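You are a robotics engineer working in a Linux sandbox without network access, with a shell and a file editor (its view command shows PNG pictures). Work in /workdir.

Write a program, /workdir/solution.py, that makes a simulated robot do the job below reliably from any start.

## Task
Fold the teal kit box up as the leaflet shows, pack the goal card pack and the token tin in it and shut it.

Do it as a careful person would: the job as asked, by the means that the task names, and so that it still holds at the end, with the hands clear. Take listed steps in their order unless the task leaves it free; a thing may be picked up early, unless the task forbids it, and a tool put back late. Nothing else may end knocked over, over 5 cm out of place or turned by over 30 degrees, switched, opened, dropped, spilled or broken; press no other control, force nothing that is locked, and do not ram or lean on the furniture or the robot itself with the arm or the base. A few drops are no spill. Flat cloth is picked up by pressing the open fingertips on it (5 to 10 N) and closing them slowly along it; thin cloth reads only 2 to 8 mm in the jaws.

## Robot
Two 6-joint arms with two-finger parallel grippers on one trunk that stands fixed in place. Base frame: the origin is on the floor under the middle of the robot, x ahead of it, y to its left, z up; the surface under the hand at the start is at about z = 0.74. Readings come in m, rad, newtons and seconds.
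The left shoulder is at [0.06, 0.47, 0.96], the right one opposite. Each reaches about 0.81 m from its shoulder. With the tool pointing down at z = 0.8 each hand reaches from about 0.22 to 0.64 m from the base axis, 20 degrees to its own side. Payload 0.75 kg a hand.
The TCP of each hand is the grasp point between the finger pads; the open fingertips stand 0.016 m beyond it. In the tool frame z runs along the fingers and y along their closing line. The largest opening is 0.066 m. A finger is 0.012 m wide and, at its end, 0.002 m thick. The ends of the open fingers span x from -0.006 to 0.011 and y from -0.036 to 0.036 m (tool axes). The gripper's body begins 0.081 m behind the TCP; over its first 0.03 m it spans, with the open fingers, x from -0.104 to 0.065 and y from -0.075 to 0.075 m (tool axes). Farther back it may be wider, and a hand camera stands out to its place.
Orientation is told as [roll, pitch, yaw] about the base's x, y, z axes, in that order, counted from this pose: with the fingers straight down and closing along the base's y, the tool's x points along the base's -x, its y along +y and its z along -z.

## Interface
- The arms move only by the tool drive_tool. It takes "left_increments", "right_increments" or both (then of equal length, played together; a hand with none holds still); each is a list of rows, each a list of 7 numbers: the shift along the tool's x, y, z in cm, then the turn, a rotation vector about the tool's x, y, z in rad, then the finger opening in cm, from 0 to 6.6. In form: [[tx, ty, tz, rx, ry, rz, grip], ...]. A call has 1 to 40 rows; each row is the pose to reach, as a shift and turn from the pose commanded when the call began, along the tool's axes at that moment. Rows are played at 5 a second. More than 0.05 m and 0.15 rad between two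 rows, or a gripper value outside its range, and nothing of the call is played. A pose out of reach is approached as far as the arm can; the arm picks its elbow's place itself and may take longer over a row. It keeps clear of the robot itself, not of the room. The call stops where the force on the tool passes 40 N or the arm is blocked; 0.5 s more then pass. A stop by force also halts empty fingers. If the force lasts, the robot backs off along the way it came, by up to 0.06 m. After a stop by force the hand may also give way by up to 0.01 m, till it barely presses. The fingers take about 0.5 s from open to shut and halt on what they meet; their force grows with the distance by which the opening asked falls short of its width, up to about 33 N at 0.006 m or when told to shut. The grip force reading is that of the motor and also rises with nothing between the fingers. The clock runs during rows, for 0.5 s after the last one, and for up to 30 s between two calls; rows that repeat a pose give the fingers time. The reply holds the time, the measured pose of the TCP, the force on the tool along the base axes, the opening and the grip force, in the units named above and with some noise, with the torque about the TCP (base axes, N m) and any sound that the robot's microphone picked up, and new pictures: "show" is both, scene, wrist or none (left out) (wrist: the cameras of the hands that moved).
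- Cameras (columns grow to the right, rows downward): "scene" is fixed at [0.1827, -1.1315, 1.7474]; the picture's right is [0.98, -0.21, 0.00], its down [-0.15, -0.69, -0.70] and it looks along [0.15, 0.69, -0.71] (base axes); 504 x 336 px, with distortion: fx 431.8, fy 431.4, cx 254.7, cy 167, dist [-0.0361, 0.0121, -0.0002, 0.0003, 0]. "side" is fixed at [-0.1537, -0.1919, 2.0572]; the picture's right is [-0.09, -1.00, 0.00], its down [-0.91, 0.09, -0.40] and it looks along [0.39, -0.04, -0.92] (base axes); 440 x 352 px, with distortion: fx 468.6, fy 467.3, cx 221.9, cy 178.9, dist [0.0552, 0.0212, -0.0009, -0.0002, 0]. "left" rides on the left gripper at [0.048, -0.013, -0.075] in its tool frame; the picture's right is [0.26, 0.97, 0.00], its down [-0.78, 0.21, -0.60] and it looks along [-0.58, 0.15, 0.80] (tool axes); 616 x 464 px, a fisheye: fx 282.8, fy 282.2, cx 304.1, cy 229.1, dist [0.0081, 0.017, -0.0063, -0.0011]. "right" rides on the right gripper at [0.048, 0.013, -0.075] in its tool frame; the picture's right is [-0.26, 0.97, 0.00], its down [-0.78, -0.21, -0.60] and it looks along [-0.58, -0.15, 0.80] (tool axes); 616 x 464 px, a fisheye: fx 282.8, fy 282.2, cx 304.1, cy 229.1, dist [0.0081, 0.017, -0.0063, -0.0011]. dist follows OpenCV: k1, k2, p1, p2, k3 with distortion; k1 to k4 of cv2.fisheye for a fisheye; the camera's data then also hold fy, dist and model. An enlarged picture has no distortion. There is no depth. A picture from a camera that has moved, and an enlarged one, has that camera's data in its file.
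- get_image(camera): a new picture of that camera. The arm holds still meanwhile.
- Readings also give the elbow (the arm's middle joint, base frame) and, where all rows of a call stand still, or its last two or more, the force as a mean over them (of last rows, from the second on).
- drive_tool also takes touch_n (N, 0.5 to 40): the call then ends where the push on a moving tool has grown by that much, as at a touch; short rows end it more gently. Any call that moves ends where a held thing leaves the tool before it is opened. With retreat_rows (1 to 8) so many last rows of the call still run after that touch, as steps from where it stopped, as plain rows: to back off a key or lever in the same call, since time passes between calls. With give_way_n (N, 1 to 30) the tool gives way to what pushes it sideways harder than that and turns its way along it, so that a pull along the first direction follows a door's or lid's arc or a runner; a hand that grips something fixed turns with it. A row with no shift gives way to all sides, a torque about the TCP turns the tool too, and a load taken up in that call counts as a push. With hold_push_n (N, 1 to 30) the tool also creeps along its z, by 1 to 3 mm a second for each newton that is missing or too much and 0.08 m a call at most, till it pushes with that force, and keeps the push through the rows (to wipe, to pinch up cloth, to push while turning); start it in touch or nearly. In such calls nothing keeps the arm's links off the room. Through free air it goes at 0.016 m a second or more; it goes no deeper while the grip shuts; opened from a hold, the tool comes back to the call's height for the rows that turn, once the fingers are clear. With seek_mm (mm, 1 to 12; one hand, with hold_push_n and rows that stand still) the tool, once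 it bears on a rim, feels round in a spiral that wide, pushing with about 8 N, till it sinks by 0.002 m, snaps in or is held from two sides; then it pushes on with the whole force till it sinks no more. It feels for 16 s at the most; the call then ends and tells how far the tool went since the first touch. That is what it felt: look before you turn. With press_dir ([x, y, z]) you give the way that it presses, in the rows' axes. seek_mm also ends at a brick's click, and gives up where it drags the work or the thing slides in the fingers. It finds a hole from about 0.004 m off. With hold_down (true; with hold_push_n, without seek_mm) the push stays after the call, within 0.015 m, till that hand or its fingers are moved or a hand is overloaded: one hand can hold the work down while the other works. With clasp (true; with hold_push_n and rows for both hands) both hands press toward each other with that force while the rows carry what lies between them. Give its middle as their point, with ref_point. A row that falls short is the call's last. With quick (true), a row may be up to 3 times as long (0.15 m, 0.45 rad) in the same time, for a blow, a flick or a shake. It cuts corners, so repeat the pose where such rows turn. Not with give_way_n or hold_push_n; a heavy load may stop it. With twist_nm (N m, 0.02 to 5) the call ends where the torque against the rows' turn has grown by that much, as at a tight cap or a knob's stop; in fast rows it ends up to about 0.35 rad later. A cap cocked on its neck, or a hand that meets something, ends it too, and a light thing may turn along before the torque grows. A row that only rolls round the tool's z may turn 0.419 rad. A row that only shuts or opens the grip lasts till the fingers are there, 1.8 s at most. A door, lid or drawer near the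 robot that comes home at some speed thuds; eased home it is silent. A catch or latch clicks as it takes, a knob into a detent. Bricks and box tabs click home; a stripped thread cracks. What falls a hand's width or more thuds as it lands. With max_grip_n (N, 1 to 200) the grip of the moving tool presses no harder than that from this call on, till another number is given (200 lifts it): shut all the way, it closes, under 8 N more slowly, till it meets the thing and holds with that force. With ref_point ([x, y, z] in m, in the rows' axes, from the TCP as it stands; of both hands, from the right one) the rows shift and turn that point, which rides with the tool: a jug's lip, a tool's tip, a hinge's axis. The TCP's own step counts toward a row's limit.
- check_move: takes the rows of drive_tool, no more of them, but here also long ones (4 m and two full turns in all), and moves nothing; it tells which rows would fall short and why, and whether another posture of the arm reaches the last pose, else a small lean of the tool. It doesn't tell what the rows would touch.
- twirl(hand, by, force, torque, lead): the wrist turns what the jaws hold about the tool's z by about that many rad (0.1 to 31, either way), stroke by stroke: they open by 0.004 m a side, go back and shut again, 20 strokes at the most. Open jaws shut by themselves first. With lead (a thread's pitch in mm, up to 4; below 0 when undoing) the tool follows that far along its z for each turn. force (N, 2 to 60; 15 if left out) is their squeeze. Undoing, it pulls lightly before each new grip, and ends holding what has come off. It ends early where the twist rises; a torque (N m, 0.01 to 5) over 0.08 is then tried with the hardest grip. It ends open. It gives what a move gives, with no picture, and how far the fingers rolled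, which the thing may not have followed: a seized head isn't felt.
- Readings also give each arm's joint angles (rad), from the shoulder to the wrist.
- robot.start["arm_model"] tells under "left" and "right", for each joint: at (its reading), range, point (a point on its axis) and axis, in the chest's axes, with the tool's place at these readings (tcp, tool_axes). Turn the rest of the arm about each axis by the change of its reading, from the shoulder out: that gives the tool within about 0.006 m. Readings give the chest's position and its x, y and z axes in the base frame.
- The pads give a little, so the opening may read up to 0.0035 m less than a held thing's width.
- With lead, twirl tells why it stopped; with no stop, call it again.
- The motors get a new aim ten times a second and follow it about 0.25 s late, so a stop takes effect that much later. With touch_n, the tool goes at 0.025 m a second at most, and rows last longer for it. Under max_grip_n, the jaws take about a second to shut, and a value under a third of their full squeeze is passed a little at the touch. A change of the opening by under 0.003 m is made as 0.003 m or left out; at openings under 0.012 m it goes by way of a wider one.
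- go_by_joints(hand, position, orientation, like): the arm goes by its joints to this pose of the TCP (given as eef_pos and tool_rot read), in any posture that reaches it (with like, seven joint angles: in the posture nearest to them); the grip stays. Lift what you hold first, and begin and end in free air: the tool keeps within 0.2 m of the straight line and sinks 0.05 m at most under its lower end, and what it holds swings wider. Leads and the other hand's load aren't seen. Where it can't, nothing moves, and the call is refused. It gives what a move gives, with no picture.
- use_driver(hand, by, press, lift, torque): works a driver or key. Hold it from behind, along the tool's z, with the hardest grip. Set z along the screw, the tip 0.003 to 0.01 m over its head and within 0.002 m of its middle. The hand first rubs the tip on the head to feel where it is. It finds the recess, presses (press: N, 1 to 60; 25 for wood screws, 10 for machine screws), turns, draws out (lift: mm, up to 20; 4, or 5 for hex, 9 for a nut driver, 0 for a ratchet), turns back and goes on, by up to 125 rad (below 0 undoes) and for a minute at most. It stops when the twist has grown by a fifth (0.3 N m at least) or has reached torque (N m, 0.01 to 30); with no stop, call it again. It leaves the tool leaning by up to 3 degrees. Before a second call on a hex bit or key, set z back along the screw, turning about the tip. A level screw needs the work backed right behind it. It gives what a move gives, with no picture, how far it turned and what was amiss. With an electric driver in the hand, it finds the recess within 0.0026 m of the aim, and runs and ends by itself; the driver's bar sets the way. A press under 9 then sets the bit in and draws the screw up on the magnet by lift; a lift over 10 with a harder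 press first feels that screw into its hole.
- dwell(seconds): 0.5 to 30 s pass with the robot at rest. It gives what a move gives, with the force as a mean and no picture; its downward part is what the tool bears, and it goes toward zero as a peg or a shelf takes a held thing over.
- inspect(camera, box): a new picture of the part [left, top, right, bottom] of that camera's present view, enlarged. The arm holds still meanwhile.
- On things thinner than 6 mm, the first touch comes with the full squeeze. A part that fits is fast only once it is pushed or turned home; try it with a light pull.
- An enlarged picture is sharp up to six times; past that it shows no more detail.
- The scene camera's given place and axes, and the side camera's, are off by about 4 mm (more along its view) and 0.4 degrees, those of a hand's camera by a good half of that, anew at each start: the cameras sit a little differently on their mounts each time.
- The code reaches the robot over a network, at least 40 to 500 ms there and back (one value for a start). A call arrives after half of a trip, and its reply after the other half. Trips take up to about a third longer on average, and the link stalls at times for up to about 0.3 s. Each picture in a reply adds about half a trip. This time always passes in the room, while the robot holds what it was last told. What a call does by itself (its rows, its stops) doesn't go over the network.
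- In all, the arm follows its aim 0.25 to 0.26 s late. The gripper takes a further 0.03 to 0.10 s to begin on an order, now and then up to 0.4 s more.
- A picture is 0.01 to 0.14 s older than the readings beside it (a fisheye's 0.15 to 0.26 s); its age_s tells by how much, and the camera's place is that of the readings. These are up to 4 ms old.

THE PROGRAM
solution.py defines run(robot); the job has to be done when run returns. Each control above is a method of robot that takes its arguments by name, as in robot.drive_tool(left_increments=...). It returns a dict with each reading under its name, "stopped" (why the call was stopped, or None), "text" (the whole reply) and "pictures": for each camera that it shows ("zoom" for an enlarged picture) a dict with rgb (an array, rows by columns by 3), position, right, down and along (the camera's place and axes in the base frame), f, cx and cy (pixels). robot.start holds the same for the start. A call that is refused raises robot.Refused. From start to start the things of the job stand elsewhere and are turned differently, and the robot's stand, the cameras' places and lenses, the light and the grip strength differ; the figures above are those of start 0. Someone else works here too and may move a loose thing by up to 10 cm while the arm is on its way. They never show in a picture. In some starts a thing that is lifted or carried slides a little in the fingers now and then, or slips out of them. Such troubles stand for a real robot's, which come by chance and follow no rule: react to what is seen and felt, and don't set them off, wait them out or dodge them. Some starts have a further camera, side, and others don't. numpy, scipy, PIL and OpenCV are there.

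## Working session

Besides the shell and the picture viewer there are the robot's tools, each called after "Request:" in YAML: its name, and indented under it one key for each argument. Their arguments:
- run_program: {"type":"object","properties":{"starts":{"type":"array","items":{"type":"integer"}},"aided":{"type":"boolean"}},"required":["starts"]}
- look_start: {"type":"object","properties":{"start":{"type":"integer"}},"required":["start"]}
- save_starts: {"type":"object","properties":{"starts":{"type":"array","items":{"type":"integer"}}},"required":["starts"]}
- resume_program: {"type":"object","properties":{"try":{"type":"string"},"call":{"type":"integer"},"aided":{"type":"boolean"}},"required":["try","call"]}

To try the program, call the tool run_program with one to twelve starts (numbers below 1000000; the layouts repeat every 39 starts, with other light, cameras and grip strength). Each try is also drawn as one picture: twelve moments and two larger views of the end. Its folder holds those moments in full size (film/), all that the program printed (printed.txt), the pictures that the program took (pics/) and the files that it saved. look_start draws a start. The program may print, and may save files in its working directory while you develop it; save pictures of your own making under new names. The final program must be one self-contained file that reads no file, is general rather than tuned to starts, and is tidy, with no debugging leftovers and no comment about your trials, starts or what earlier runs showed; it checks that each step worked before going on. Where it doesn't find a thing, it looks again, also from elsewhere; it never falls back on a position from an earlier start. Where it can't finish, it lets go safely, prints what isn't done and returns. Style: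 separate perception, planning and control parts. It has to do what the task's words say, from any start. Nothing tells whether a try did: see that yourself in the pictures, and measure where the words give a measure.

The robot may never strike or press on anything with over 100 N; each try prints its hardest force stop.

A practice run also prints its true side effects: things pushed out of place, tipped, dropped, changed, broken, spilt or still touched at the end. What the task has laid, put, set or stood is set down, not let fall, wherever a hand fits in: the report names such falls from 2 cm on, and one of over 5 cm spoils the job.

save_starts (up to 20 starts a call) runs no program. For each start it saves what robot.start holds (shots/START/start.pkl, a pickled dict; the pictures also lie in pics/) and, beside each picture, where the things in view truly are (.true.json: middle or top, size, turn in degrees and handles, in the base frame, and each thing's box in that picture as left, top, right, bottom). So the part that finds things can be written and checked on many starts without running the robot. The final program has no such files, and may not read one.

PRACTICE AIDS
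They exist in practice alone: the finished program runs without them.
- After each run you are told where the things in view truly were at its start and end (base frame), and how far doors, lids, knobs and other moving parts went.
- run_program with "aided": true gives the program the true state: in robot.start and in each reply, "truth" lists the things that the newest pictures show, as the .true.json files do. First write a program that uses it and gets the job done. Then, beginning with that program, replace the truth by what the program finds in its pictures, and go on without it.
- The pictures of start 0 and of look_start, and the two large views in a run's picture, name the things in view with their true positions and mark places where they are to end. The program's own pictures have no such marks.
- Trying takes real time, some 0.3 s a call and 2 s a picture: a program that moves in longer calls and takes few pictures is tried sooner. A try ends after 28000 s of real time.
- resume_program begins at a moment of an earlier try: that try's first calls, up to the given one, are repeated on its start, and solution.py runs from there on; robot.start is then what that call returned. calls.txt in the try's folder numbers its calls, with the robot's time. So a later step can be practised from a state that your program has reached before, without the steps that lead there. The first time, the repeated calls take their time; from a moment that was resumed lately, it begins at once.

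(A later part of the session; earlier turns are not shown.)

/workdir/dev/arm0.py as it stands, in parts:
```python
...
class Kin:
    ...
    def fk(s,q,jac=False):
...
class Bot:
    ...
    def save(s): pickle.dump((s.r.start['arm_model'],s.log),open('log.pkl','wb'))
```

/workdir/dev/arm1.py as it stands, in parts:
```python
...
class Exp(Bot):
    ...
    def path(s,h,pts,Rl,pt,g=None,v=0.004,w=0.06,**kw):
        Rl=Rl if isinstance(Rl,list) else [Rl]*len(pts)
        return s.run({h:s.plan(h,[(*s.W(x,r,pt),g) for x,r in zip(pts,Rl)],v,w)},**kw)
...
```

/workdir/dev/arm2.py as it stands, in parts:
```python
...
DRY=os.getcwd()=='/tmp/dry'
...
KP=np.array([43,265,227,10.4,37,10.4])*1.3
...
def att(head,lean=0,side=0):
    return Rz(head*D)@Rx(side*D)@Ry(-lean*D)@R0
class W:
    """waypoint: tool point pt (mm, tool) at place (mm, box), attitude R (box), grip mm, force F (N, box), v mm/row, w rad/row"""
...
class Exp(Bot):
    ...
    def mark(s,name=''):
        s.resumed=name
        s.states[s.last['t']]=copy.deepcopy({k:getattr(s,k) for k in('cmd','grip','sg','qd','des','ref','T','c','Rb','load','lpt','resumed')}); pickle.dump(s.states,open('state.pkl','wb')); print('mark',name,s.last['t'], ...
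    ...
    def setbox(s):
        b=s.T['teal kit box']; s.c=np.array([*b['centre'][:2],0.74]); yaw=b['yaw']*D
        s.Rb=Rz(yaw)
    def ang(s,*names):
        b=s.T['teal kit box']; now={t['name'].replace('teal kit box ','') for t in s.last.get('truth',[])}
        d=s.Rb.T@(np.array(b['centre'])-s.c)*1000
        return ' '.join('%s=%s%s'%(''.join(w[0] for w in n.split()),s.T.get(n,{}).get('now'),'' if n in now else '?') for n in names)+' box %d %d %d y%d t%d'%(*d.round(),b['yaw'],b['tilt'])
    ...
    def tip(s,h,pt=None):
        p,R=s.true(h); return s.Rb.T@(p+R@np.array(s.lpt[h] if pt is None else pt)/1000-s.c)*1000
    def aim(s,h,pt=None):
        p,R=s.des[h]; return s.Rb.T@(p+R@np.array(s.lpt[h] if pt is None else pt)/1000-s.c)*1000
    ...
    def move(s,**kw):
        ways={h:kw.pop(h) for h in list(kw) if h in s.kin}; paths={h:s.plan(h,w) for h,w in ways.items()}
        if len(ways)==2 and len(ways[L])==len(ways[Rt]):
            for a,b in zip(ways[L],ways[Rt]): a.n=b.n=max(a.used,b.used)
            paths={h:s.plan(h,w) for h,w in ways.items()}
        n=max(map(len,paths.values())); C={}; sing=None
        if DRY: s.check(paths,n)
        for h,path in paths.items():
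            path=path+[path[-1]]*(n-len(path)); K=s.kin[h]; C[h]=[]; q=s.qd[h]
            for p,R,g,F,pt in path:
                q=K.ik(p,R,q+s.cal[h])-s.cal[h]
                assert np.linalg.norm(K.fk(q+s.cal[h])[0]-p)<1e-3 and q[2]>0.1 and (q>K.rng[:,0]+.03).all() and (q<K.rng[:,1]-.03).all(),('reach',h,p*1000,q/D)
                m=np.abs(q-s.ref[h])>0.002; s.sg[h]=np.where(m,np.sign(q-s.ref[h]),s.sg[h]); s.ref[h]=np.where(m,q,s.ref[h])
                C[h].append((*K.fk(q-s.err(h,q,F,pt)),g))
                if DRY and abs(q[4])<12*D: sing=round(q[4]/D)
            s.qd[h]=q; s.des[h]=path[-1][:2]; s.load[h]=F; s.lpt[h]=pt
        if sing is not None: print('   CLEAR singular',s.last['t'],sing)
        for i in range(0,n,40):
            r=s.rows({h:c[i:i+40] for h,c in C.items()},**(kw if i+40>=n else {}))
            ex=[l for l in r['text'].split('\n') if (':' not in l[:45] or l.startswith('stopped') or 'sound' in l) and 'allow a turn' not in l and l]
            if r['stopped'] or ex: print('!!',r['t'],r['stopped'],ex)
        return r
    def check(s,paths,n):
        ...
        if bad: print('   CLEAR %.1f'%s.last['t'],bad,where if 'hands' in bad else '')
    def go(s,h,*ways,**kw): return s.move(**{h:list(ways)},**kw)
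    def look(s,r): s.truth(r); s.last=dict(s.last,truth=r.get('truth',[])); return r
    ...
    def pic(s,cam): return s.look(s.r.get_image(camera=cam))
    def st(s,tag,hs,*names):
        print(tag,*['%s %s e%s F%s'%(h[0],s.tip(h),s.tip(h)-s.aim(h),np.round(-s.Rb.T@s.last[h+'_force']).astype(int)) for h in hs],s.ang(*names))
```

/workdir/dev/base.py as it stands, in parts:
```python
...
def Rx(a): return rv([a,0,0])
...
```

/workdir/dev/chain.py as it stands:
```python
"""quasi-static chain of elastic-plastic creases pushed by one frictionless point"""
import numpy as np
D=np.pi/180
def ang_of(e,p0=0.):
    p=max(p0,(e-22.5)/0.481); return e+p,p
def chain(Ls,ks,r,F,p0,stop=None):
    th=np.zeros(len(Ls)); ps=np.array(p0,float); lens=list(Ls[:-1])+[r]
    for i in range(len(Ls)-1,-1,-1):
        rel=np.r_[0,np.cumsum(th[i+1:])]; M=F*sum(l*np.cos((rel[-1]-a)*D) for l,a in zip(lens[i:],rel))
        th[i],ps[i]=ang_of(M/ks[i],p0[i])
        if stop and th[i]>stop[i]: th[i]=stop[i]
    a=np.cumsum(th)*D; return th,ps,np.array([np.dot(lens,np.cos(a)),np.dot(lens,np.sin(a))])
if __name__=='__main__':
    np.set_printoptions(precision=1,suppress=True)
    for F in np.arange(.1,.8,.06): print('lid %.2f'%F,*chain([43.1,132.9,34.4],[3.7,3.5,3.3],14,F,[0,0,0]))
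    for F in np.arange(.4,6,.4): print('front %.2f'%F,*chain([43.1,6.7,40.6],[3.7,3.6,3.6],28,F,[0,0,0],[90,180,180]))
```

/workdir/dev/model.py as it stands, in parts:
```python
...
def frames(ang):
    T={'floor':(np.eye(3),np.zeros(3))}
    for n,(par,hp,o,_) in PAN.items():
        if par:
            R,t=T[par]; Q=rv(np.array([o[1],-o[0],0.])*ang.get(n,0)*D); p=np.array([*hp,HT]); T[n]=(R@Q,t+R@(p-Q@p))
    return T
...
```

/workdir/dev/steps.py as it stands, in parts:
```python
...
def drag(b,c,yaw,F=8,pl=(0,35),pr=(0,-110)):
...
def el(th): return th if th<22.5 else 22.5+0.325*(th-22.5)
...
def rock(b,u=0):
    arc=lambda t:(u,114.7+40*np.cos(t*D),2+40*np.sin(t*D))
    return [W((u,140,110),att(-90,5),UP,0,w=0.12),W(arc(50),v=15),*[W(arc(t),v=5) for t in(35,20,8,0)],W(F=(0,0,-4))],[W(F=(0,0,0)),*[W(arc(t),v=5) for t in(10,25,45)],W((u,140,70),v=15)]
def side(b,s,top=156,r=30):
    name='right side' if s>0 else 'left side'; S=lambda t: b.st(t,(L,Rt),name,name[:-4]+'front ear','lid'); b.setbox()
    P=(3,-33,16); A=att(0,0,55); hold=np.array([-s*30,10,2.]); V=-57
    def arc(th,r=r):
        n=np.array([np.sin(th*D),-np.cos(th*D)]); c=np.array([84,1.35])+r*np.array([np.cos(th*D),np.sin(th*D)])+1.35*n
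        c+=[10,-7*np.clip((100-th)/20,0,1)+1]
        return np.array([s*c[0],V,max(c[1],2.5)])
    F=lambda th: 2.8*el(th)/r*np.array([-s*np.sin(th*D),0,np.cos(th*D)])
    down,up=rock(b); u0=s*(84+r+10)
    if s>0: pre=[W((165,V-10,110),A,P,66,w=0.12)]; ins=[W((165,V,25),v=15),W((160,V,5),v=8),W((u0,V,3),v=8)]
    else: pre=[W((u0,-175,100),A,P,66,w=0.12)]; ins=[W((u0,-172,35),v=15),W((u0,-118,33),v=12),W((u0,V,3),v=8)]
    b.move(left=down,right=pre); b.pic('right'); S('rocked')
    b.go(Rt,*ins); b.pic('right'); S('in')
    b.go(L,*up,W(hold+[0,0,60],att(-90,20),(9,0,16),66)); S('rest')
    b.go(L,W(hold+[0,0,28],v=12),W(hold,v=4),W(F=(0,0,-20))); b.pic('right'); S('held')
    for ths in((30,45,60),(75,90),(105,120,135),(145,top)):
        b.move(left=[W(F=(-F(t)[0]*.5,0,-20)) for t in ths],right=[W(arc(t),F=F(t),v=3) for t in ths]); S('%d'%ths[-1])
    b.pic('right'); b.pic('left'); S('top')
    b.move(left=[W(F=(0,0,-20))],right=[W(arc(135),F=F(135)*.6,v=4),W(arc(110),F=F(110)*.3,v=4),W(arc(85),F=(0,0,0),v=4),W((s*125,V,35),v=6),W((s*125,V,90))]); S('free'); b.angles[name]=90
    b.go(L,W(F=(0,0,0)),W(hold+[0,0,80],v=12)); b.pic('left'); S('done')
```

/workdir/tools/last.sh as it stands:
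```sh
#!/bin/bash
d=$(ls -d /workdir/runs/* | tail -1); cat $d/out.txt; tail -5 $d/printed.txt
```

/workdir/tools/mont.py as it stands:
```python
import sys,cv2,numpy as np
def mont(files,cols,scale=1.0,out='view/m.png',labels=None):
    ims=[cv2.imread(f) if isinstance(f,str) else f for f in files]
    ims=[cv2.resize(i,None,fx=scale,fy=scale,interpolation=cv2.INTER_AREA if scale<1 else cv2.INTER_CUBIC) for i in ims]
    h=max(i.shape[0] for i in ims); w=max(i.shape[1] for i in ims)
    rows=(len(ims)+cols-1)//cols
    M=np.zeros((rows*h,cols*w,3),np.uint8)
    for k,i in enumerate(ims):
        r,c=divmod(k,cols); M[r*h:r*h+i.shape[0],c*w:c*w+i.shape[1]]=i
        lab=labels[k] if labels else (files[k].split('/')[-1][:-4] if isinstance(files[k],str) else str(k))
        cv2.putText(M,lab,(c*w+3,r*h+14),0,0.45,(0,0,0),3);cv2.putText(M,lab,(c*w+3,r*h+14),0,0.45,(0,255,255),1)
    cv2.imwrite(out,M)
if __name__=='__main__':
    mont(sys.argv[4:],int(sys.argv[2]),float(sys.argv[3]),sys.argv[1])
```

Request:
run_program:
  starts: [0]
  aided: true

```text
start 0: the program crashed; ended at 79 s after 32 calls; force stops 1, the hardest at 40 N; side effects: none; picture: runs/026_start0/film.png
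truly, at the start (base frame, m): teal kit box middle [0.326, -0.105, 0.741], turned -3.0 degrees; goal card pack middle [0.554, -0.119, 0.749], turned -78.0 degrees; teal kit box inside top [0.326, -0.103, 0.743], turned -3.0 degrees; token tin middle [0.527, 0.025, 0.749], turned -111.0 degrees; teal kit box inner wall middle [0.319, -0.247, 0.741], turned to 0.0 degrees (shut 90.0, open 0.0); teal kit box wall top middle [0.32, -0.223, 0.741], turned to -0.0 degrees (shut 90.0, open 0.0); teal kit box front wall middle [0.321, -0.198, 0.741], turned to -0.0 degrees (shut 90.0, open 0.0); teal kit box right front ear middle [0.426, -0.206, 0.741], turned to -0.0 degrees (shut 90.0, open 0.0); teal kit box lid middle [0.336, 0.076, 0.741], turned to 0.0 degrees (shut 90.0, open 0.0); teal kit box back wall middle [0.331, -0.012, 0.741], turned to -0.0 degrees (shut 90.0, open 0.0); teal kit box left front ear middle [0.216, -0.194, 0.741], turned to -0.0 degrees (shut 90.0, open 0.0); teal kit box right lid wing middle [0.432, 0.074, 0.741], turned to 0.0 degrees (shut 90.0, open 0.0); box leaflet middle [0.529, -0.475, 0.873], turned -90.0 degrees; teal kit box right back ear middle [0.436, -0.018, 0.741], turned to 0.0 degrees (shut 90.0, open 0.0); teal kit box lid flap middle [0.34, 0.159, 0.741], turned to 0.0 degrees (shut 90.0, open 0.0); teal kit box left lid wing middle [0.241, 0.084, 0.741], turned to 0.0 degrees (shut 90.0, open 0.0)
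truly, at the end (base frame, m): teal kit box middle [0.265, 0.065, 0.742], turned -36.0 degrees; goal card pack middle [0.554, -0.119, 0.749], turned -78.0 degrees; teal kit box inside top [0.266, 0.066, 0.743], turned -36.0 degrees; token tin middle [0.527, 0.025, 0.749], turned -111.0 degrees; teal kit box right front ear middle [0.285, -0.066, 0.762], turned to 15.1 degrees (shut 90.0, open 0.0); teal kit box right side middle [0.345, 0.007, 0.758], turned to 47.9 degrees (shut 90.0, open 0.0); teal kit box front wall middle [0.21, -0.011, 0.742], turned to 0.1 degrees (shut 90.0, open 0.0); teal kit box wall top middle [0.195, -0.031, 0.742], turned to -0.0 degrees (shut 90.0, open 0.0); teal kit box right back ear middle [0.398, 0.082, 0.758], turned to 1.3 degrees (shut 90.0, open 0.0); teal kit box inner wall middle [0.181, -0.051, 0.742], turned to 0.0 degrees (shut 90.0, open 0.0); teal kit box right lid wing middle [0.446, 0.152, 0.771], turned to 0.0 degrees (shut 90.0, open 0.0); teal kit box back wall middle [0.32, 0.14, 0.742], turned to -0.2 degrees (shut 90.0, open 0.0); teal kit box lid middle [0.368, 0.206, 0.77], turned to 25.5 degrees (shut 90.0, open 0.0); teal kit box lid flap middle [0.412, 0.267, 0.806], turned to 1.4 degrees (shut 90.0, open 0.0); teal kit box left front ear middle [0.123, 0.05, 0.742], turned to 0.0 degrees (shut 90.0, open 0.0); teal kit box left side middle [0.179, 0.127, 0.742], turned to 0.9 degrees (shut 90.0, open 0.0)
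truly, parts that move: teal kit box inner wall turns from 90 (shut) to 0 (open) degrees: 0 at the start, 0 to 0 on the way, 0 at the end; teal kit box wall top turns from 90 (shut) to 0 (open) degrees: -0 at the start, -0 to 0.3 on the way, -0 at the end; teal kit box front wall turns from 90 (shut) to 0 (open) degrees: -0 at the start, -0 to 0.1 on the way, 0.1 at the end; teal kit box right front ear turns from 90 (shut) to 0 (open) degrees: -0 at the start, -0 to 34.3 on the way, 15.1 at the end; teal kit box lid turns from 90 (shut) to 0 (open) degrees: 0 at the start, 0 to 71.6 on the way, 25.5 at the end; teal kit box back wall turns from 90 (shut) to 0 (open) degrees: -0 at the start, -1.6 to -0 on the way, -0.2 at the end; teal kit box left front ear turns from 90 (shut) to 0 (open) degrees: -0 at the start, -0 to -0 on the way, 0 at the end; teal kit box right lid wing turns from 90 (shut) to 0 (open) degrees: 0 at the start, 0 to 0 on the way, 0 at the end
Traceback (most recent call last):
  File "solution.py", line 10, in run
    side(b,-1); b.mark('near')
    ~~~~^^^^^^
  File "/workdir/dev/steps.py", line 40, in side
    b.move(left=down,right=pre); b.pic('right'); S('rocked')
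    ~~~~~~^^^^^^^^^^^^^^^^^^^^^
  File "/workdir/dev/arm2.py", line 70, in move
    assert np.linalg.norm(K.fk(q+s.cal[h])[0]-p)<1e-3 and q[2]>0.1 and (q>K.rng[:,0]+.03).all() and (q<K.rng[:,1]-.03).all(),('reach',h,p*1000,q/D)
           ^^^^^^^^^^^^^^^^^^^^^^^^^^^^^^^^^^^^^^^^^^^^^^^^^^^^^^^^^^^^^^^^^^^^^^^^^^^^^^^^^^^^^^^^^^^^^^^^^^^^^^^^^^^^^^^^^
AssertionError: ('reach', 'right', array([195.1, -27.3, 865.8]), array([  73.5,   13.5,  130.3,  173.8,   11.5, -122.5]))
```

```bash
cd /workdir && tools/last.sh | cut -c1-190; ls runs/026_start0/pics
```

```text
box now [333.   8. 740.] -7.0
mark p0 15.2 wall 16
under l [ 26.1 261.2 -15.3] e[-3.9 -0.8 -1.3] F[-1 -2  0] r [-55.8  99.5   1.8] e[-0.8  1.5 -0.2] F[  1   5 -15] bw=-0.0 l=0.0 lf=-0.0 box 0 0 2 y-7 t0
top l [ 29.5 162.1 136.6] e[-0.5  2.  -0.2] F[-1 -1  6] r [-55.7  99.7   2.1] e[-0.7  1.7  0.1] F[  2   4 -15] bw=-0.0 l=71.6 lf=2.4 box 0 0 2 y-7 t0
top l [ 29.5 162.1 136.6] e[-0.5  2.  -0.2] F[-1 -1  6] r [-55.7  99.7   2.1] e[-0.7  1.7  0.1] F[  2   4 -15] bw=-0.0 l=71.6 lf=2.4 box 0 0 2 y-7 t0
free l [ 31.1 304.7 152. ] e[ 1.1 -0.3  2. ] F[-1  0  5] r [-55.7  99.7   2.1] e[-0.7  1.7  0.1] F[  1   4 -15] bw=-0.1 l=30.6 lf=1.5 box 0 0 2 y-7 t0
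done l [ 31.6 305.3 153.5] e[1.6 0.3 3.5] F[-2  0  4] r [  0.5 -58.9 100.6] e[0.5 1.1 0.6] F[-4 -7  3] bw=-0.0 l=30.4 lf=1.5 box 0 1 2 y-7 t0
mark pre 39.1 wall 40
rocked l [  0.1 153.9   2.6] e[ 0.1 -0.8  0.6] F[ -3   2 -14] r [167.6 -66.9 111.3] e[2.6 0.1 1.3] F[ 4  3 -2] rs=0.0 rfe=0.0 l=18.4 box 0 6 36 y-6 t17
in l [ -0.5 154.3   2.1] e[-0.5 -0.4  0.1] F[ -2   3 -12] r [123.6 -56.8   1.2] e[-0.4  0.2 -1.8] F[-6 -5  5] rs=0.0 rfe=0.0 l=18.4 box 0 6 36 y-6 t17
rest l [-31.   10.4  61.7] e[-1.   0.4 -0.3] F[ 4 -5 -2] r [123.2 -57.1   2.4] e[-0.8 -0.1 -0.6] F[-5 -4  5] rs=0.0 rfe=1.5 l=21.4 box 1 3 20 y-6 t9
held l [-30.8  10.4   1.5] e[-0.8  0.4 -0.5] F[ -2   3 -20] r [122.  -58.9   0.9] e[-2.  -1.9 -2.1] F[-1 -1  7] rs=9.7 rfe=31.3 l=22.1 box 1 2 2 y-6 t1
60 l [-32.1  10.5   1.5] e[-2.1  0.5 -0.5] F[  2   3 -24] r [113.7 -64.8  11.3] e[ 3.6 -7.8 -9.3] F[-12  -4  14] rs=25.2 rfe=34.3 l=22.1 box -1 2 3 y-7 t1
90 l [-31.9  10.7   1.4] e[-1.9  0.7 -0.6] F[ -1   4 -26] r [100.7 -65.   22.8] e[ 5.3 -8.  -6. ] F[-12  -3   9] rs=63.0 rfe=28.6 l=22.1 box -1 2 3 y-7 t1
135 l [-32.6  10.7   1.1] e[-2.6  0.7 -0.9] F[  1   2 -26] r [ 86.4 -67.5  23.3] e[ 12.7 -10.5  -1.2] F[-14  -4   5] rs=95.6 rfe=20.3 l=22.1 box -2 1 1 y-8 t0
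156 l [-34.2  11.2   0.6] e[-4.2  1.2 -1.4] F[  2   2 -25] r [ 84.8 -70.7  11.9] e[ 17.7 -13.7  -3.9] F[-10   0  -5] rs=95.6 rfe=20.2 l=22.5 box -3 0 1 y-9 t0
top l [-34.2  11.2   0.6] e[-4.2  1.2 -1.4] F[  2   2 -25] r [ 84.8 -70.7  11.9] e[ 17.7 -13.7  -3.9] F[-10   0  -5] rs=95.6 rfe=20.2 l=22.5 box -4 0 1 y-9 t0
!! 67.7 stopped in row 7 (left hand): the force on the tool passed its limit at 40 N (the readings are from after the stop); the commanded pose is now the measured one ['stopped in row 7 (le
free l [-33.8  11.8   1.2] e[-3.8  1.8 -0.8] F[ 0  2 -2] r [ 92.6 -70.8  18.8] e[-32.4 -13.8 -71.2] F[-3 -2  1] rs=71.5 rfe=20.9 l=22.7 box -4 0 2 y-9 t0
done l [-25.1  -3.5 111. ] e[  4.9 -13.5  29. ] F[-1  1  5] r [ 88.6 -69.5  18. ] e[-36.4 -12.5 -72. ] F[-2 -2  0] rs=54.3 rfe=19.2 l=22.8 box -14 5 2 y-12 t0
mark far 70.2 wall 81
!! 73.7 None ["right hand out of reach, approached as far as the arm can: row 13 (row 13: the arm would meet the robot's body; short by 0.007 m and 0.052 rad)"]
box now [265.  65. 740.] -36.0
mark p2 78.9 wall 88
    ~~~~~~^^^^^^^^^^^^^^^^^^^^^
  File "/workdir/dev/arm2.py", line 70, in move
    assert np.linalg.norm(K.fk(q+s.cal[h])[0]-p)<1e-3 and q[2]>0.1 and (q>K.rng[:,0]+.03).all() and (q<K.rng[:,1]-.03).all(),('reach',h,p*1000,q/D)
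           ^^^^^^^^^^^^^^^^^^^^^^^^^^^^^^^^^^^^^^^^^^^^^^^^^^^^^^^^^^^^^^^^^^^^^^^^^^^^^^^^^^^^^^^^^^^^^^^^^^^^^^^^^^^^^^^^^
AssertionError: ('reach', 'right', array([195.1, -27.3, 865.8]), array([  73.5,   13.5,  130.3,  173.8,   11.5, -122.5]))
000_left.json
000_left.png
000_right.json
000_right.png
000_scene.json
000_scene.png
000_side.json
000_side.png
003_scene.json
003_scene.png
013_scene.json
013_scene.png
017_scene.json
017_scene.png
020_right.json
020_right.png
022_right.json
022_right.png
026_right.json
026_right.png
033_right.json
033_right.png
034_left.json
034_left.png
037_left.json
037_left.png
038_scene.json
038_scene.png
```

```bash
cd /workdir && P=runs/026_start0/pics; python3 tools/mont.py view/m.png 2 1.0 $P/022_right.png $P/026_right.png $P/033_right.png $P/034_left.png; cat runs/026_start0/calls.txt | cut -c1-100 | sed -n 18,45p
```

```text
18 57.2 s drive_tool
19 57.3 s get_image
20 59.7 s drive_tool
21 61.7 s drive_tool
22 64.0 s drive_tool
23 65.4 s drive_tool
24 65.6 s get_image
25 65.7 s get_image
26 67.7 s drive_tool
27 70.2 s drive_tool
28 70.3 s get_image
29 70.4 s get_image
30 73.7 s drive_tool
31 76.5 s drive_tool
32 78.9 s drive_tool
```

View /workdir/view/m.png

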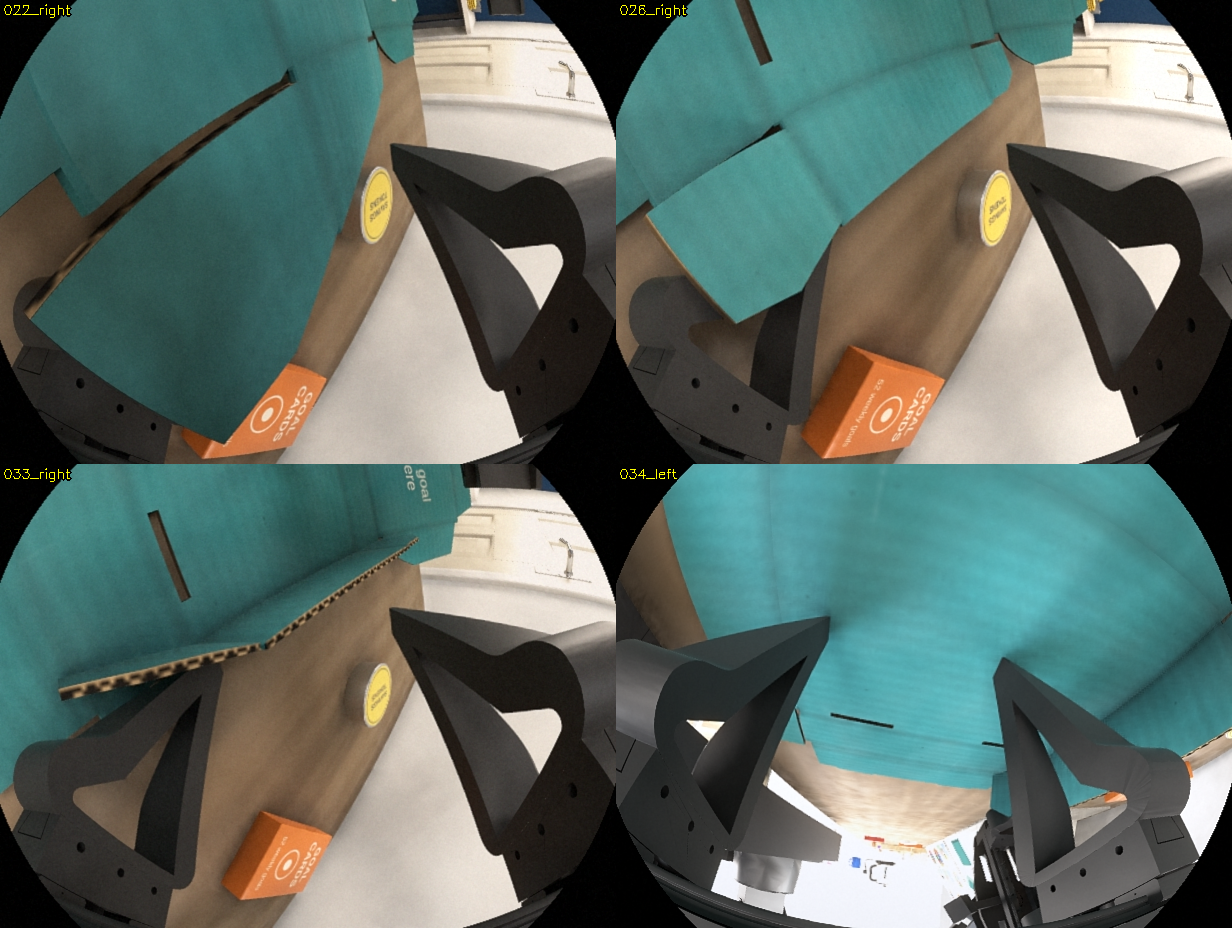

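```bash
cd /workdir && python3 - <<'E'
s=open('dev/arm2.py').read()
s=s.replace("""            if r['stopped'] or ex: print('!!',r['t'],r['stopped'],ex)
""","""            if r['stopped'] or ex: print('!!',r['t'],str(r['stopped'])[:70],str(ex)[:150])
            if r['stopped']: raise SystemExit
""")
s=s.replace("""    def go(s,h""","""    def missing(s,h):
        p,R,J,_=s.kin[h].fk(s.qd[h],True); Jp=J[:3]+np.cross(J[3:].T,R@s.lpt[h]/1000).T
        if DRY: return np.zeros(3)
        return s.Rb.T@np.linalg.solve((Jp/KP)@Jp.T+np.eye(3)*3e-4,s.Rb@(s.aim(h)-s.tip(h))/1000)
    def go(s,h""")
s=s.replace("""        if DRY: s.check(paths,n)""","""        if DRY: s.check(paths,n)
        else: s.save()""")
open('dev/arm2.py','w').write(s)
s=open('dev/steps.py').read()
s=s[:s.index('def side')]
s+='''OTHER={L:Rt,Rt:L}; PRESS=15
def swing(b,h,P,e0,e1,r,rho,k,angles,S,back,zmin=0):
    """push a panel round its hinge P; e0/e1: its direction at 0/90 degrees"""
    P,e0,e1=(np.array(x,float) for x in(P,e0,e1)); res=np.zeros(3)
    def ax(t): e=e0*np.cos(t*D)+e1*np.sin(t*D); n=e1*np.cos(t*D)-e0*np.sin(t*D); return np.array([e,n,np.cross(e0,e1)])
    at=lambda t: np.maximum(P+np.array([r,-rho-1.35,0])@ax(t),[-1e3,-1e3,zmin])
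    F=lambda t: (res+[0,k*el(t)/r,0])@ax(t)
    hold=lambda f: W(F=(-.5*f[0],-.5*f[1],-PRESS))
    for t in angles:
        b.move(**{h:[W(at(t),F=F(t),v=3)],OTHER[h]:[hold(F(t))]}); S('%d'%t+' res %s'%res)
        res+=0.7*ax(t)@b.missing(h); res*=min(1,6/(np.linalg.norm(res)+1e-9))
    ts=np.linspace(t,back,4)[1:]; fs=[F(x)*f for x,f in zip(ts,(.55,.25,0))]
    return {h:[W(at(x),F=f,v=4) for x,f in zip(ts,fs)],OTHER[h]:[hold(f) for f in fs]}
def side(b,s,top=158,r=32):
    name='right side' if s>0 else 'left side'; S=lambda t: b.st(t,(L,Rt),name,name[:-4]+'front ear'); b.setbox()
    P=(3,-35,2); A=att(0,0,55); hold=np.array([-s*30,10,2.]); V=-62; u0=s*122; Z=9
    down,up=rock(b)
    if s>0: pre=[W((165,V-10,110),A,P,66,w=0.12)]; ins=[W((165,V,30),v=15),W((160,V,Z+3),v=8),W((u0,V,Z),v=8)]
    else: pre=[W((u0,-187,100),A,P,66,w=0.12)]; ins=[W((u0,-184,44),v=15),W((u0,-130,40),v=12),W((u0,V,Z),v=8)]
    b.move(left=down,right=pre); S('rocked')
    b.go(Rt,*ins); S('in')
    b.go(L,*up,W(hold+[0,0,60],att(-90,20),(9,0,16),66),W(hold+[0,0,28],v=12),W(hold,v=4),W(F=(0,0,-PRESS))); S('held')
    back=swing(b,Rt,(s*84,V,1.35),(s,0,0),(0,0,1),r,11,4.0,(30,45,60,75,90,105,120,135,148,top,top),S,80,Z)
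    b.pic('right'); S('top'); b.move(**back); b.angles[name]=90
    b.move(left=[W(F=(0,0,0)),W(hold+[0,0,80],v=12)],right=[W((s*125,V,40),v=6),W((s*125,V,100))]); b.pic('right'); S('done')
def ears(b,f,top=150):
    """f=-1 front, +1 back"""
    h=Rt if f<0 else L; o=OTHER[h]; A={L:att(-90,18),Rt:att(90,22)}
    for s in(1,-1):
        name=('right' if s>0 else 'left')+(' front ear' if f<0 else ' back ear'); S=lambda t: b.st(t,(L,Rt),name,name.split()[0]+' side'); b.setbox()
        hold=np.array([-s*25,-f*45,2.]); st=np.array([s*108,f*100,34.])
        b.move(**{o:[W(hold+[0,0,80],A[o],(9,0,16),50,w=0.12),W(hold+[0,0,10],v=15),W(hold,v=4),W(F=(0,0,-PRESS))],h:[W(st+[0,0,50],A[h],(3,0,9),0,w=0.12),W(st+[0,0,20]),W(st,v=8),W()]}); b.pic(h); S('held')
        back=swing(b,h,(s*84,f*68.2,34),(0,f,0),(-s,0,0),33,9,1.0,(0,25,50,75,100,125,top,top),S,65)
        b.pic(h); S('top'); b.move(**back); b.angles[name]=85
        b.move(**{o:[W(F=(0,0,0)),W(hold+[0,0,80],v=12)],h:[W(),W(b.aim(h)+[0,f*10,60],v=12)]}); b.pic(h); S('done')
'''
open('dev/steps.py','w').write(s)
E
cp runs/026_start0/state.pkl dev/
cat > solution.py <<'E'
import sys; sys.path.insert(0,'/workdir/dev')
from steps import *
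def run(robot):
    sys.stdout=open('out.txt','w',buffering=1); b=Exp(robot); b.angles={'lid':30}
    side(b,1); b.mark('far')
    drag(b,(0.38,0.02),0); b.mark('p2')
    side(b,-1); b.mark('near')
    ears(b,-1); b.mark('fe')
    ears(b,1); b.mark('be')
E
python3 tools/dry.py 0 pre; grep CLEAR /tmp/dry/out.txt; grep " 39\.[0-9] s" runs/026_start0/calls.txt
```

```text
dry ok 96 calls 204 s
   CLEAR 139.1 {'hands': 4} row 4/20 left [-110.  -11.  -97.] right [-110.  -25.  -97.]
   CLEAR 181.9 {'hands': 5} row 4/20 left [-110.   18. -103.] right [-110.   18.  -97.]
11 39.1 s drive_tool
12 39.1 s get_image
```

```bash
cd /workdir && sed -i 's/A={L:att(-90,18),Rt:att(90,22)}/A={L:att(-90,24),Rt:att(90,26)}/; s/hold=np.array(\[-s\*25,-f\*45,2.\])/hold=np.array([-s*25,-f*48,2.])/' dev/steps.py && python3 tools/dry.py 0 pre; grep CLEAR /tmp/dry/out.txt
```

```text
dry ok 96 calls 203 s
```

Request:
resume_program:
  try: "026_start0"
  call: 12
  aided: true

```text
start 0: the program ran to its end; ended at 67 s after 12 calls; force stops 0; side effects: kit box is still touched; kit box right front ear is still touched; picture: runs/027_start0/film.png
truly, at the start (base frame, m): teal kit box middle [0.326, -0.105, 0.741], turned -3.0 degrees; goal card pack middle [0.554, -0.119, 0.749], turned -78.0 degrees; teal kit box inside top [0.326, -0.103, 0.743], turned -3.0 degrees; token tin middle [0.527, 0.025, 0.749], turned -111.0 degrees; teal kit box inner wall middle [0.319, -0.247, 0.741], turned to 0.0 degrees (shut 90.0, open 0.0); teal kit box wall top middle [0.32, -0.223, 0.741], turned to -0.0 degrees (shut 90.0, open 0.0); teal kit box front wall middle [0.321, -0.198, 0.741], turned to -0.0 degrees (shut 90.0, open 0.0); teal kit box right front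 ear middle [0.426, -0.206, 0.741], turned to -0.0 degrees (shut 90.0, open 0.0); teal kit box lid middle [0.336, 0.076, 0.741], turned to 0.0 degrees (shut 90.0, open 0.0); teal kit box back wall middle [0.331, -0.012, 0.741], turned to -0.0 degrees (shut 90.0, open 0.0); teal kit box left front ear middle [0.216, -0.194, 0.741], turned to -0.0 degrees (shut 90.0, open 0.0); teal kit box right lid wing middle [0.432, 0.074, 0.741], turned to 0.0 degrees (shut 90.0, open 0.0); box leaflet middle [0.529, -0.475, 0.873], turned -90.0 degrees; teal kit box right back ear middle [0.436, -0.018, 0.741], turned to 0.0 degrees (shut 90.0, open 0.0); teal kit box lid flap middle [0.34, 0.159, 0.741], turned to 0.0 degrees (shut 90.0, open 0.0); teal kit box left lid wing middle [0.241, 0.084, 0.741], turned to 0.0 degrees (shut 90.0, open 0.0)
truly, at the end (base frame, m): teal kit box middle [0.313, 0.016, 0.742], turned -14.0 degrees; goal card pack middle [0.554, -0.119, 0.749], turned -78.0 degrees; teal kit box inside top [0.313, 0.018, 0.743], turned -14.0 degrees; token tin middle [0.527, 0.025, 0.749], turned -111.0 degrees; teal kit box right front ear middle [0.376, -0.096, 0.765], turned to 16.2 degrees (shut 90.0, open 0.0); teal kit box right side middle [0.405, -0.006, 0.761], turned to 60.3 degrees (shut 90.0, open 0.0); teal kit box left side middle [0.21, 0.042, 0.742], turned to 1.4 degrees (shut 90.0, open 0.0); teal kit box front wall middle [0.291, -0.074, 0.742], turned to -0.6 degrees (shut 90.0, open 0.0); teal kit box back wall middle [0.335, 0.107, 0.742], turned to 0.1 degrees (shut 90.0, open 0.0); teal kit box wall top middle [0.285, -0.098, 0.742], turned to 0.9 degrees (shut 90.0, open 0.0); teal kit box left back ear middle [0.233, 0.131, 0.743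], turned to 1.4 degrees (shut 90.0, open 0.0); teal kit box left front ear middle [0.188, -0.051, 0.743], turned to 0.0 degrees (shut 90.0, open 0.0); teal kit box inner wall middle [0.279, -0.122, 0.742], turned to 1.4 degrees (shut 90.0, open 0.0); teal kit box right back ear middle [0.427, 0.084, 0.76], turned to 1.0 degrees (shut 90.0, open 0.0); teal kit box lid middle [0.355, 0.187, 0.767], turned to 22.7 degrees (shut 90.0, open 0.0); teal kit box left lid wing middle [0.263, 0.213, 0.768], turned to 0.1 degrees (shut 90.0, open 0.0)
truly, parts that move: teal kit box inner wall turns from 90 (shut) to 0 (open) degrees: 0 at the start, 0 to 1.4 on the way, 1.4 at the end; teal kit box wall top turns from 90 (shut) to 0 (open) degrees: -0 at the start, -0.1 to 0.9 on the way, 0.9 at the end; teal kit box front wall turns from 90 (shut) to 0 (open) degrees: -0 at the start, -2.9 to 0.2 on the way, -0.6 at the end; teal kit box right front ear turns from 90 (shut) to 0 (open) degrees: -0 at the start, -0 to 34.2 on the way, 16.2 at the end; teal kit box lid turns from 90 (shut) to 0 (open) degrees: 0 at the start, 0 to 71.6 on the way, 22.7 at the end; teal kit box back wall turns from 90 (shut) to 0 (open) degrees: -0 at the start, -1.6 to 0.7 on the way, 0.1 at the end; teal kit box left front ear turns from 90 (shut) to 0 (open) degrees: -0 at the start, -0 to -0 on the way, 0 at the end; teal kit box right lid wing turns from 90 (shut) to 0 (open) degrees: 0 at the start, 0 to 0 on the way, 0 at the end
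```

```bash
cd /workdir && tools/last.sh | cut -c1-190; python3 - <<'E'
import pickle,numpy as np
np.set_printoptions(precision=1,suppress=True,linewidth=170)
m,log=pickle.load(open('/workdir/runs/027_start0/log.pkl','rb'))
for l in log: r=l['r']; print(r['t'],r['left_force'],r['right_force'],r['right_width'])
E
```

```text
resume 39.1 39.1
rocked l [ -0.3 154.5   2.1] e[-0.3 -0.2  0.1] F[ -3   3 -13] r [166.7 -71.9 111.2] e[1.7 0.1 1.2] F[ 4  3 -2] rs=0.0 rfe=0.0 box 0 6 36 y-6 t17
in l [ -0.1 154.1   2.6] e[-0.1 -0.6  0.6] F[ -3   2 -12] r [123.1 -64.1   6.9] e[ 1.1 -2.1 -2.1] F[-7 -4  6] rs=0.0 rfe=0.1 box -1 6 35 y-7 t17
held l [-31.2  11.2   1.9] e[-1.2  1.2 -0.1] F[  3  -1 -17] r [121.1 -63.5   7.4] e[-0.9 -1.5 -1.6] F[-5 -2  9] rs=12.9 rfe=33.2 box 1 2 3 y-6 t1
30 res [0. 0. 0.] l [-30.7  11.1   1.8] e[-0.7  1.1 -0.2] F[  2   0 -18] r [120.9 -64.5   6.8] e[ 3.  -2.5 -2.2] F[-10  -5  10] rs=13.4 rfe=33.1 box 0 2 3 y-6 t1
45 res [-0.   1.3  0.3] l [-31.6  10.3   1.8] e[-1.6  0.3 -0.2] F[  5  -1 -21] r [116.7 -67.5   8. ] e[ 1.3 -5.5 -7.3] F[-10  -5  14] rs=13.9 rfe=33.0 box 0 2 2 y-6 t1
60 res [1.6 3.5 0.2] l [-31.3  10.9   2.1] e[-1.3  0.9  0.1] F[  5   0 -22] r [112.2 -68.   17.4] e[ 1.5 -6.  -5.5] F[-13  -2  13] rs=35.0 rfe=34.2 box 0 2 3 y-6 t1
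75 res [ 2.9  4.  -1. ] l [-30.6  12.1   1.3] e[-0.6  2.1 -0.7] F[  4   1 -21] r [ 99.  -64.3  26. ] e[-5.2 -2.3 -3.1] F[-13   1  11] rs=82.2 rfe=20.6 box 1 4 3 y-5 t1
90 res [ 3.2  2.3 -2.9] l [-30.2  12.    2.3] e[-0.2  2.   0.3] F[  9  -6 -24] r [ 93.9 -64.6  27.2] e[-2.4 -2.6 -6.1] F[-17  -2  14] rs=96.0 rfe=19.1 box 1 3 3 y-5 t1
105 res [ 5.   2.  -2.7] l [-32.6  10.5   2.3] e[-2.6  0.5  0.3] F[ 11  -7 -27] r [ 89.4 -68.7  28.2] e[ 1.8 -6.7 -7.3] F[-19  -1  16] rs=97.9 rfe=19.0 box -1 2 3 y-7 t1
120 res [ 5.3  1.  -2.7] l [-33.2  10.    3.2] e[-3.2  0.   1.2] F[ 11  -6 -26] r [ 85.8 -71.   29.7] e[ 7.1 -9.  -5.6] F[-20  -1  12] rs=100.4 rfe=18.9 box -2 0 4 y-8 t1
135 res [ 5.1  0.5 -3.2] l [-34.3   9.5   3.1] e[-4.3 -0.5  1.1] F[ 10  -6 -24] r [ 82.6 -74.3  28.7] e[ 12.5 -12.3  -4. ] F[-20   2   8] rs=103.5 rfe=18.7 box -4 -1 4 y-9 t1
!! 67.2 stopped in row 3 (right hand): the arm was blocked (hand on something  ['stopped in row 3 (right hand): the arm was blocked (hand on something outside); the commanded pose is now the
46.0 [2.5, -3.3, 13.0] [-4.2, -2.9, 2.3] 0.0656
49.4 [2.3, -2.2, 12.0] [7.4, 3.1, -5.9] 0.0656
56.4 [-2.7, 1.4, 16.6] [4.9, 1.7, -8.8] 0.066
57.4 [-1.5, 0.1, 17.6] [10.2, 3.9, -10.5] 0.066
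58.5 [-5.2, 1.5, 20.7] [11.0, 3.7, -13.9] 0.066
59.7 [-4.5, 0.8, 22.1] [13.1, 0.0, -13.4] 0.066
60.9 [-4.5, 0.0, 21.2] [13.3, -2.3, -10.6] 0.066
62.1 [-8.3, 6.8, 24.1] [16.6, -0.4, -14.5] 0.066
63.2 [-10.2, 8.4, 26.9] [19.0, -1.5, -15.8] 0.066
64.4 [-10.0, 7.7, 26.5] [19.5, -1.8, -11.6] 0.066
65.6 [-9.1, 7.4, 24.0] [19.8, -4.2, -8.4] 0.066
```

```bash
cd /workdir && python3 - <<'E'
s=open('dev/model.py').read()
s=s.replace("T={'floor':(np.eye(3),np.zeros(3))}","Q=Rx(-ang.get('rock',0)*D); p=np.array([0,114.7,0]); T={'floor':(Q,p-Q@p)}")
open('dev/model.py','w').write(s)
s=open('dev/steps.py').read()
s=s.replace("for t in(35,20,8,0)],W(F=(0,0,-4))],[W(F=(0,0,0)),*[W(arc(t),v=5) for t in(10,25,45)]","for t in(35,20,7)],W(F=(0,0,-2))],[W(F=(0,0,0)),*[W(arc(t),v=5) for t in(25,45)]")
a=s.index("    P=(3,-35,2); A=att(0,0,55)"); e=s.index("    b.go(L,*up")
s=s[:a]+'''    P=(3,-35,4); A=att(s*27,0,57); hold=np.array([-s*30,10,2.]); V=-58; u0=s*122; Z=8
    down,up=rock(b)
    b.move(left=down,right=[W((s*148,V-32,110),A,P,66,w=0.12)]); S('rocked'); b.angles.update(rock=11,lid=18)
    b.go(Rt,W((s*148,V-32,30),v=15),W((s*146,V-32,Z+3),v=8),W((u0,V,Z),v=8)); b.pic('right'); S('in'); b.angles.update(rock=0,lid=23)
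'''+s[e:]
s=s.replace("r,11,4.0,","r,8,3.6,")
open('dev/steps.py','w').write(s)
E
sed -i 's/drag(b,(0.38,0.02),0)/drag(b,(0.385,0.02),8)/' solution.py; python3 tools/dry.py 0 pre; grep -B1 CLEAR /tmp/dry/out.txt | cut -c1-150
```

```text
dry ok 98 calls 202 s
rocked l [  0.3 154.8   6.7] e[ 0.3  0.4 -0.2] F[0 0 0] r [-146.7  -86.9  121.5] e[ 1.3  3.1 11.5] F[0 0 0] ls=0.0 lfe=0.0 box 0 0 1 y8 t0
   CLEAR 87.3 {'r-plate': 0} 
```

```bash
cd /workdir && sed -i 's/s\*148,V-32/s*143,V-36/g; s/s\*146,V-32/s*142,V-34/' dev/steps.py && sed -i 's/drag(b,(0.385,0.02),8)/drag(b,(0.385,0.03),15)/' solution.py; python3 tools/dry.py 0 pre; grep -B1 CLEAR /tmp/dry/out.txt | cut -c1-150
```

```text
dry ok 98 calls 202 s
done l [ 61.7  98.9 109.6] e[ 3.3 -2.6 15.6] F[0 0 0] r [-17.3 -41.9 107.4] e[ 7.7  6.1 25.4] F[0 0 0] rbe=0.0 rs=0.0 box 0 0 1 y15 t0
   CLEAR 180.3 {'l-plate': 10} 
held l [-107.9   98.9   35.2] e[ 0.1 -1.1  1.2] F[0 0 0] r [ 23.7 -60.4 -13.5] e[ -1.3 -12.4 -15.5] F[0 0 0] lbe=0.0 ls=0.0 box 0 0 1 y15 t0
   CLEAR 184.8 {'l-plate': 10} 
```

```bash
cd /workdir && sed -i "s/    ears(b,-1)/    drag(b,(0.375,0.03),0); ears(b,-1)/" solution.py; python3 tools/dry.py 0 pre; grep -B1 CLEAR /tmp/dry/out.txt | cut -c1-150
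```

```text
dry ok 102 calls 210 s
```

Request:
resume_program:
  try: "026_start0"
  call: 12
  aided: true

```text
start 0: the program ran to its end; ended at 220 s after 102 calls; force stops 0; side effects: none; picture: runs/028_start0/film.png
truly, at the start (base frame, m): teal kit box middle [0.326, -0.105, 0.741], turned -3.0 degrees; goal card pack middle [0.554, -0.119, 0.749], turned -78.0 degrees; teal kit box inside top [0.326, -0.103, 0.743], turned -3.0 degrees; token tin middle [0.527, 0.025, 0.749], turned -111.0 degrees; teal kit box inner wall middle [0.319, -0.247, 0.741], turned to 0.0 degrees (shut 90.0, open 0.0); teal kit box wall top middle [0.32, -0.223, 0.741], turned to -0.0 degrees (shut 90.0, open 0.0); teal kit box front wall middle [0.321, -0.198, 0.741], turned to -0.0 degrees (shut 90.0, open 0.0); teal kit box right front ear middle [0.426, -0.206, 0.741], turned to -0.0 degrees (shut 90.0, open 0.0); teal kit box lid middle [0.336, 0.076, 0.741], turned to 0.0 degrees (shut 90.0, open 0.0); teal kit box back wall middle [0.331, -0.012, 0.741], turned to -0.0 degrees (shut 90.0, open 0.0); teal kit box left front ear middle [0.216, -0.194, 0.741], turned to -0.0 degrees (shut 90.0, open 0.0); teal kit box right lid wing middle [0.432, 0.074, 0.741], turned to 0.0 degrees (shut 90.0, open 0.0); box leaflet middle [0.529, -0.475, 0.873], turned -90.0 degrees; teal kit box right back ear middle [0.436, -0.018, 0.741], turned to 0.0 degrees (shut 90.0, open 0.0); teal kit box lid flap middle [0.34, 0.159, 0.741], turned to 0.0 degrees (shut 90.0, open 0.0); teal kit box left lid wing middle [0.241, 0.084, 0.741], turned to 0.0 degrees (shut 90.0, open 0.0)
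truly, at the end (base frame, m): teal kit box middle [0.415, 0.034, 0.742], turned 3.0 degrees; goal card pack middle [0.555, -0.119, 0.749], turned -78.0 degrees; teal kit box inside top [0.415, 0.036, 0.743], turned 3.0 degrees; token tin middle [0.53, 0.025, 0.749], turned -111.0 degrees; teal kit box left back ear middle [0.324, 0.122, 0.763], turned to 1.7 degrees (shut 90.0, open 0.0); teal kit box left lid wing middle [0.31, 0.208, 0.768], turned to 0.0 degrees (shut 90.0, open 0.0); teal kit box right side middle [0.502, 0.039, 0.763], turned to 80.7 degrees (shut 90.0, open 0.0); teal kit box front wall middle [0.419, -0.059, 0.742], turned to 0.8 degrees (shut 90.0, open 0.0); teal kit box right front ear middle [0.507, -0.056, 0.763], turned to -1.1 degrees (shut 90.0, open 0.0); teal kit box left side middle [0.328, 0.03, 0.763], turned to 82.4 degrees (shut 90.0, open 0.0); teal kit box wall top middle [0.421, -0.084, 0.742], turned to -0.2 degrees (shut 90.0, open 0.0); teal kit box back wall middle [0.41, 0.128, 0.742], turned to -0.1 degrees (shut 90.0, open 0.0); teal kit box lid middle [0.406, 0.21, 0.767], turned to 23.0 degrees (shut 90.0, open 0.0); teal kit box left front ear middle [0.332, -0.065, 0.763], turned to -1.5 degrees (shut 90.0, open 0.0); teal kit box inner wall middle [0.422, -0.108, 0.742], turned to 0.3 degrees (shut 90.0, open 0.0); teal kit box right back ear middle [0.498, 0.131, 0.763], turned to -1.0 degrees (shut 90.0, open 0.0)
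truly, parts that move: teal kit box inner wall turns from 90 (shut) to 0 (open) degrees: 0 at the start, 0 to 4.5 on the way, 0.3 at the end; teal kit box wall top turns from 90 (shut) to 0 (open) degrees: -0 at the start, -0.3 to 2.5 on the way, -0.2 at the end; teal kit box front wall turns from 90 (shut) to 0 (open) degrees: -0 at the start, -9.1 to 1.9 on the way, 0.8 at the end; teal kit box right front ear turns from 90 (shut) to 0 (open) degrees: -0 at the start, -19.9 to 24.3 on the way, -1.1 at the end; teal kit box lid turns from 90 (shut) to 0 (open) degrees: 0 at the start, 0 to 30.4 on the way, 23 at the end; teal kit box back wall turns from 90 (shut) to 0 (open) degrees: -0 at the start, -8.3 to 2.3 on the way, -0.1 at the end; teal kit box left front ear turns from 90 (shut) to 0 (open) degrees: -0 at the start, -16.4 to 24.3 on the way, -1.5 at the end; teal kit box right lid wing turns from 90 (shut) to 0 (open) degrees: 0 at the start, 0 to 0 on the way, 0 at the end
```

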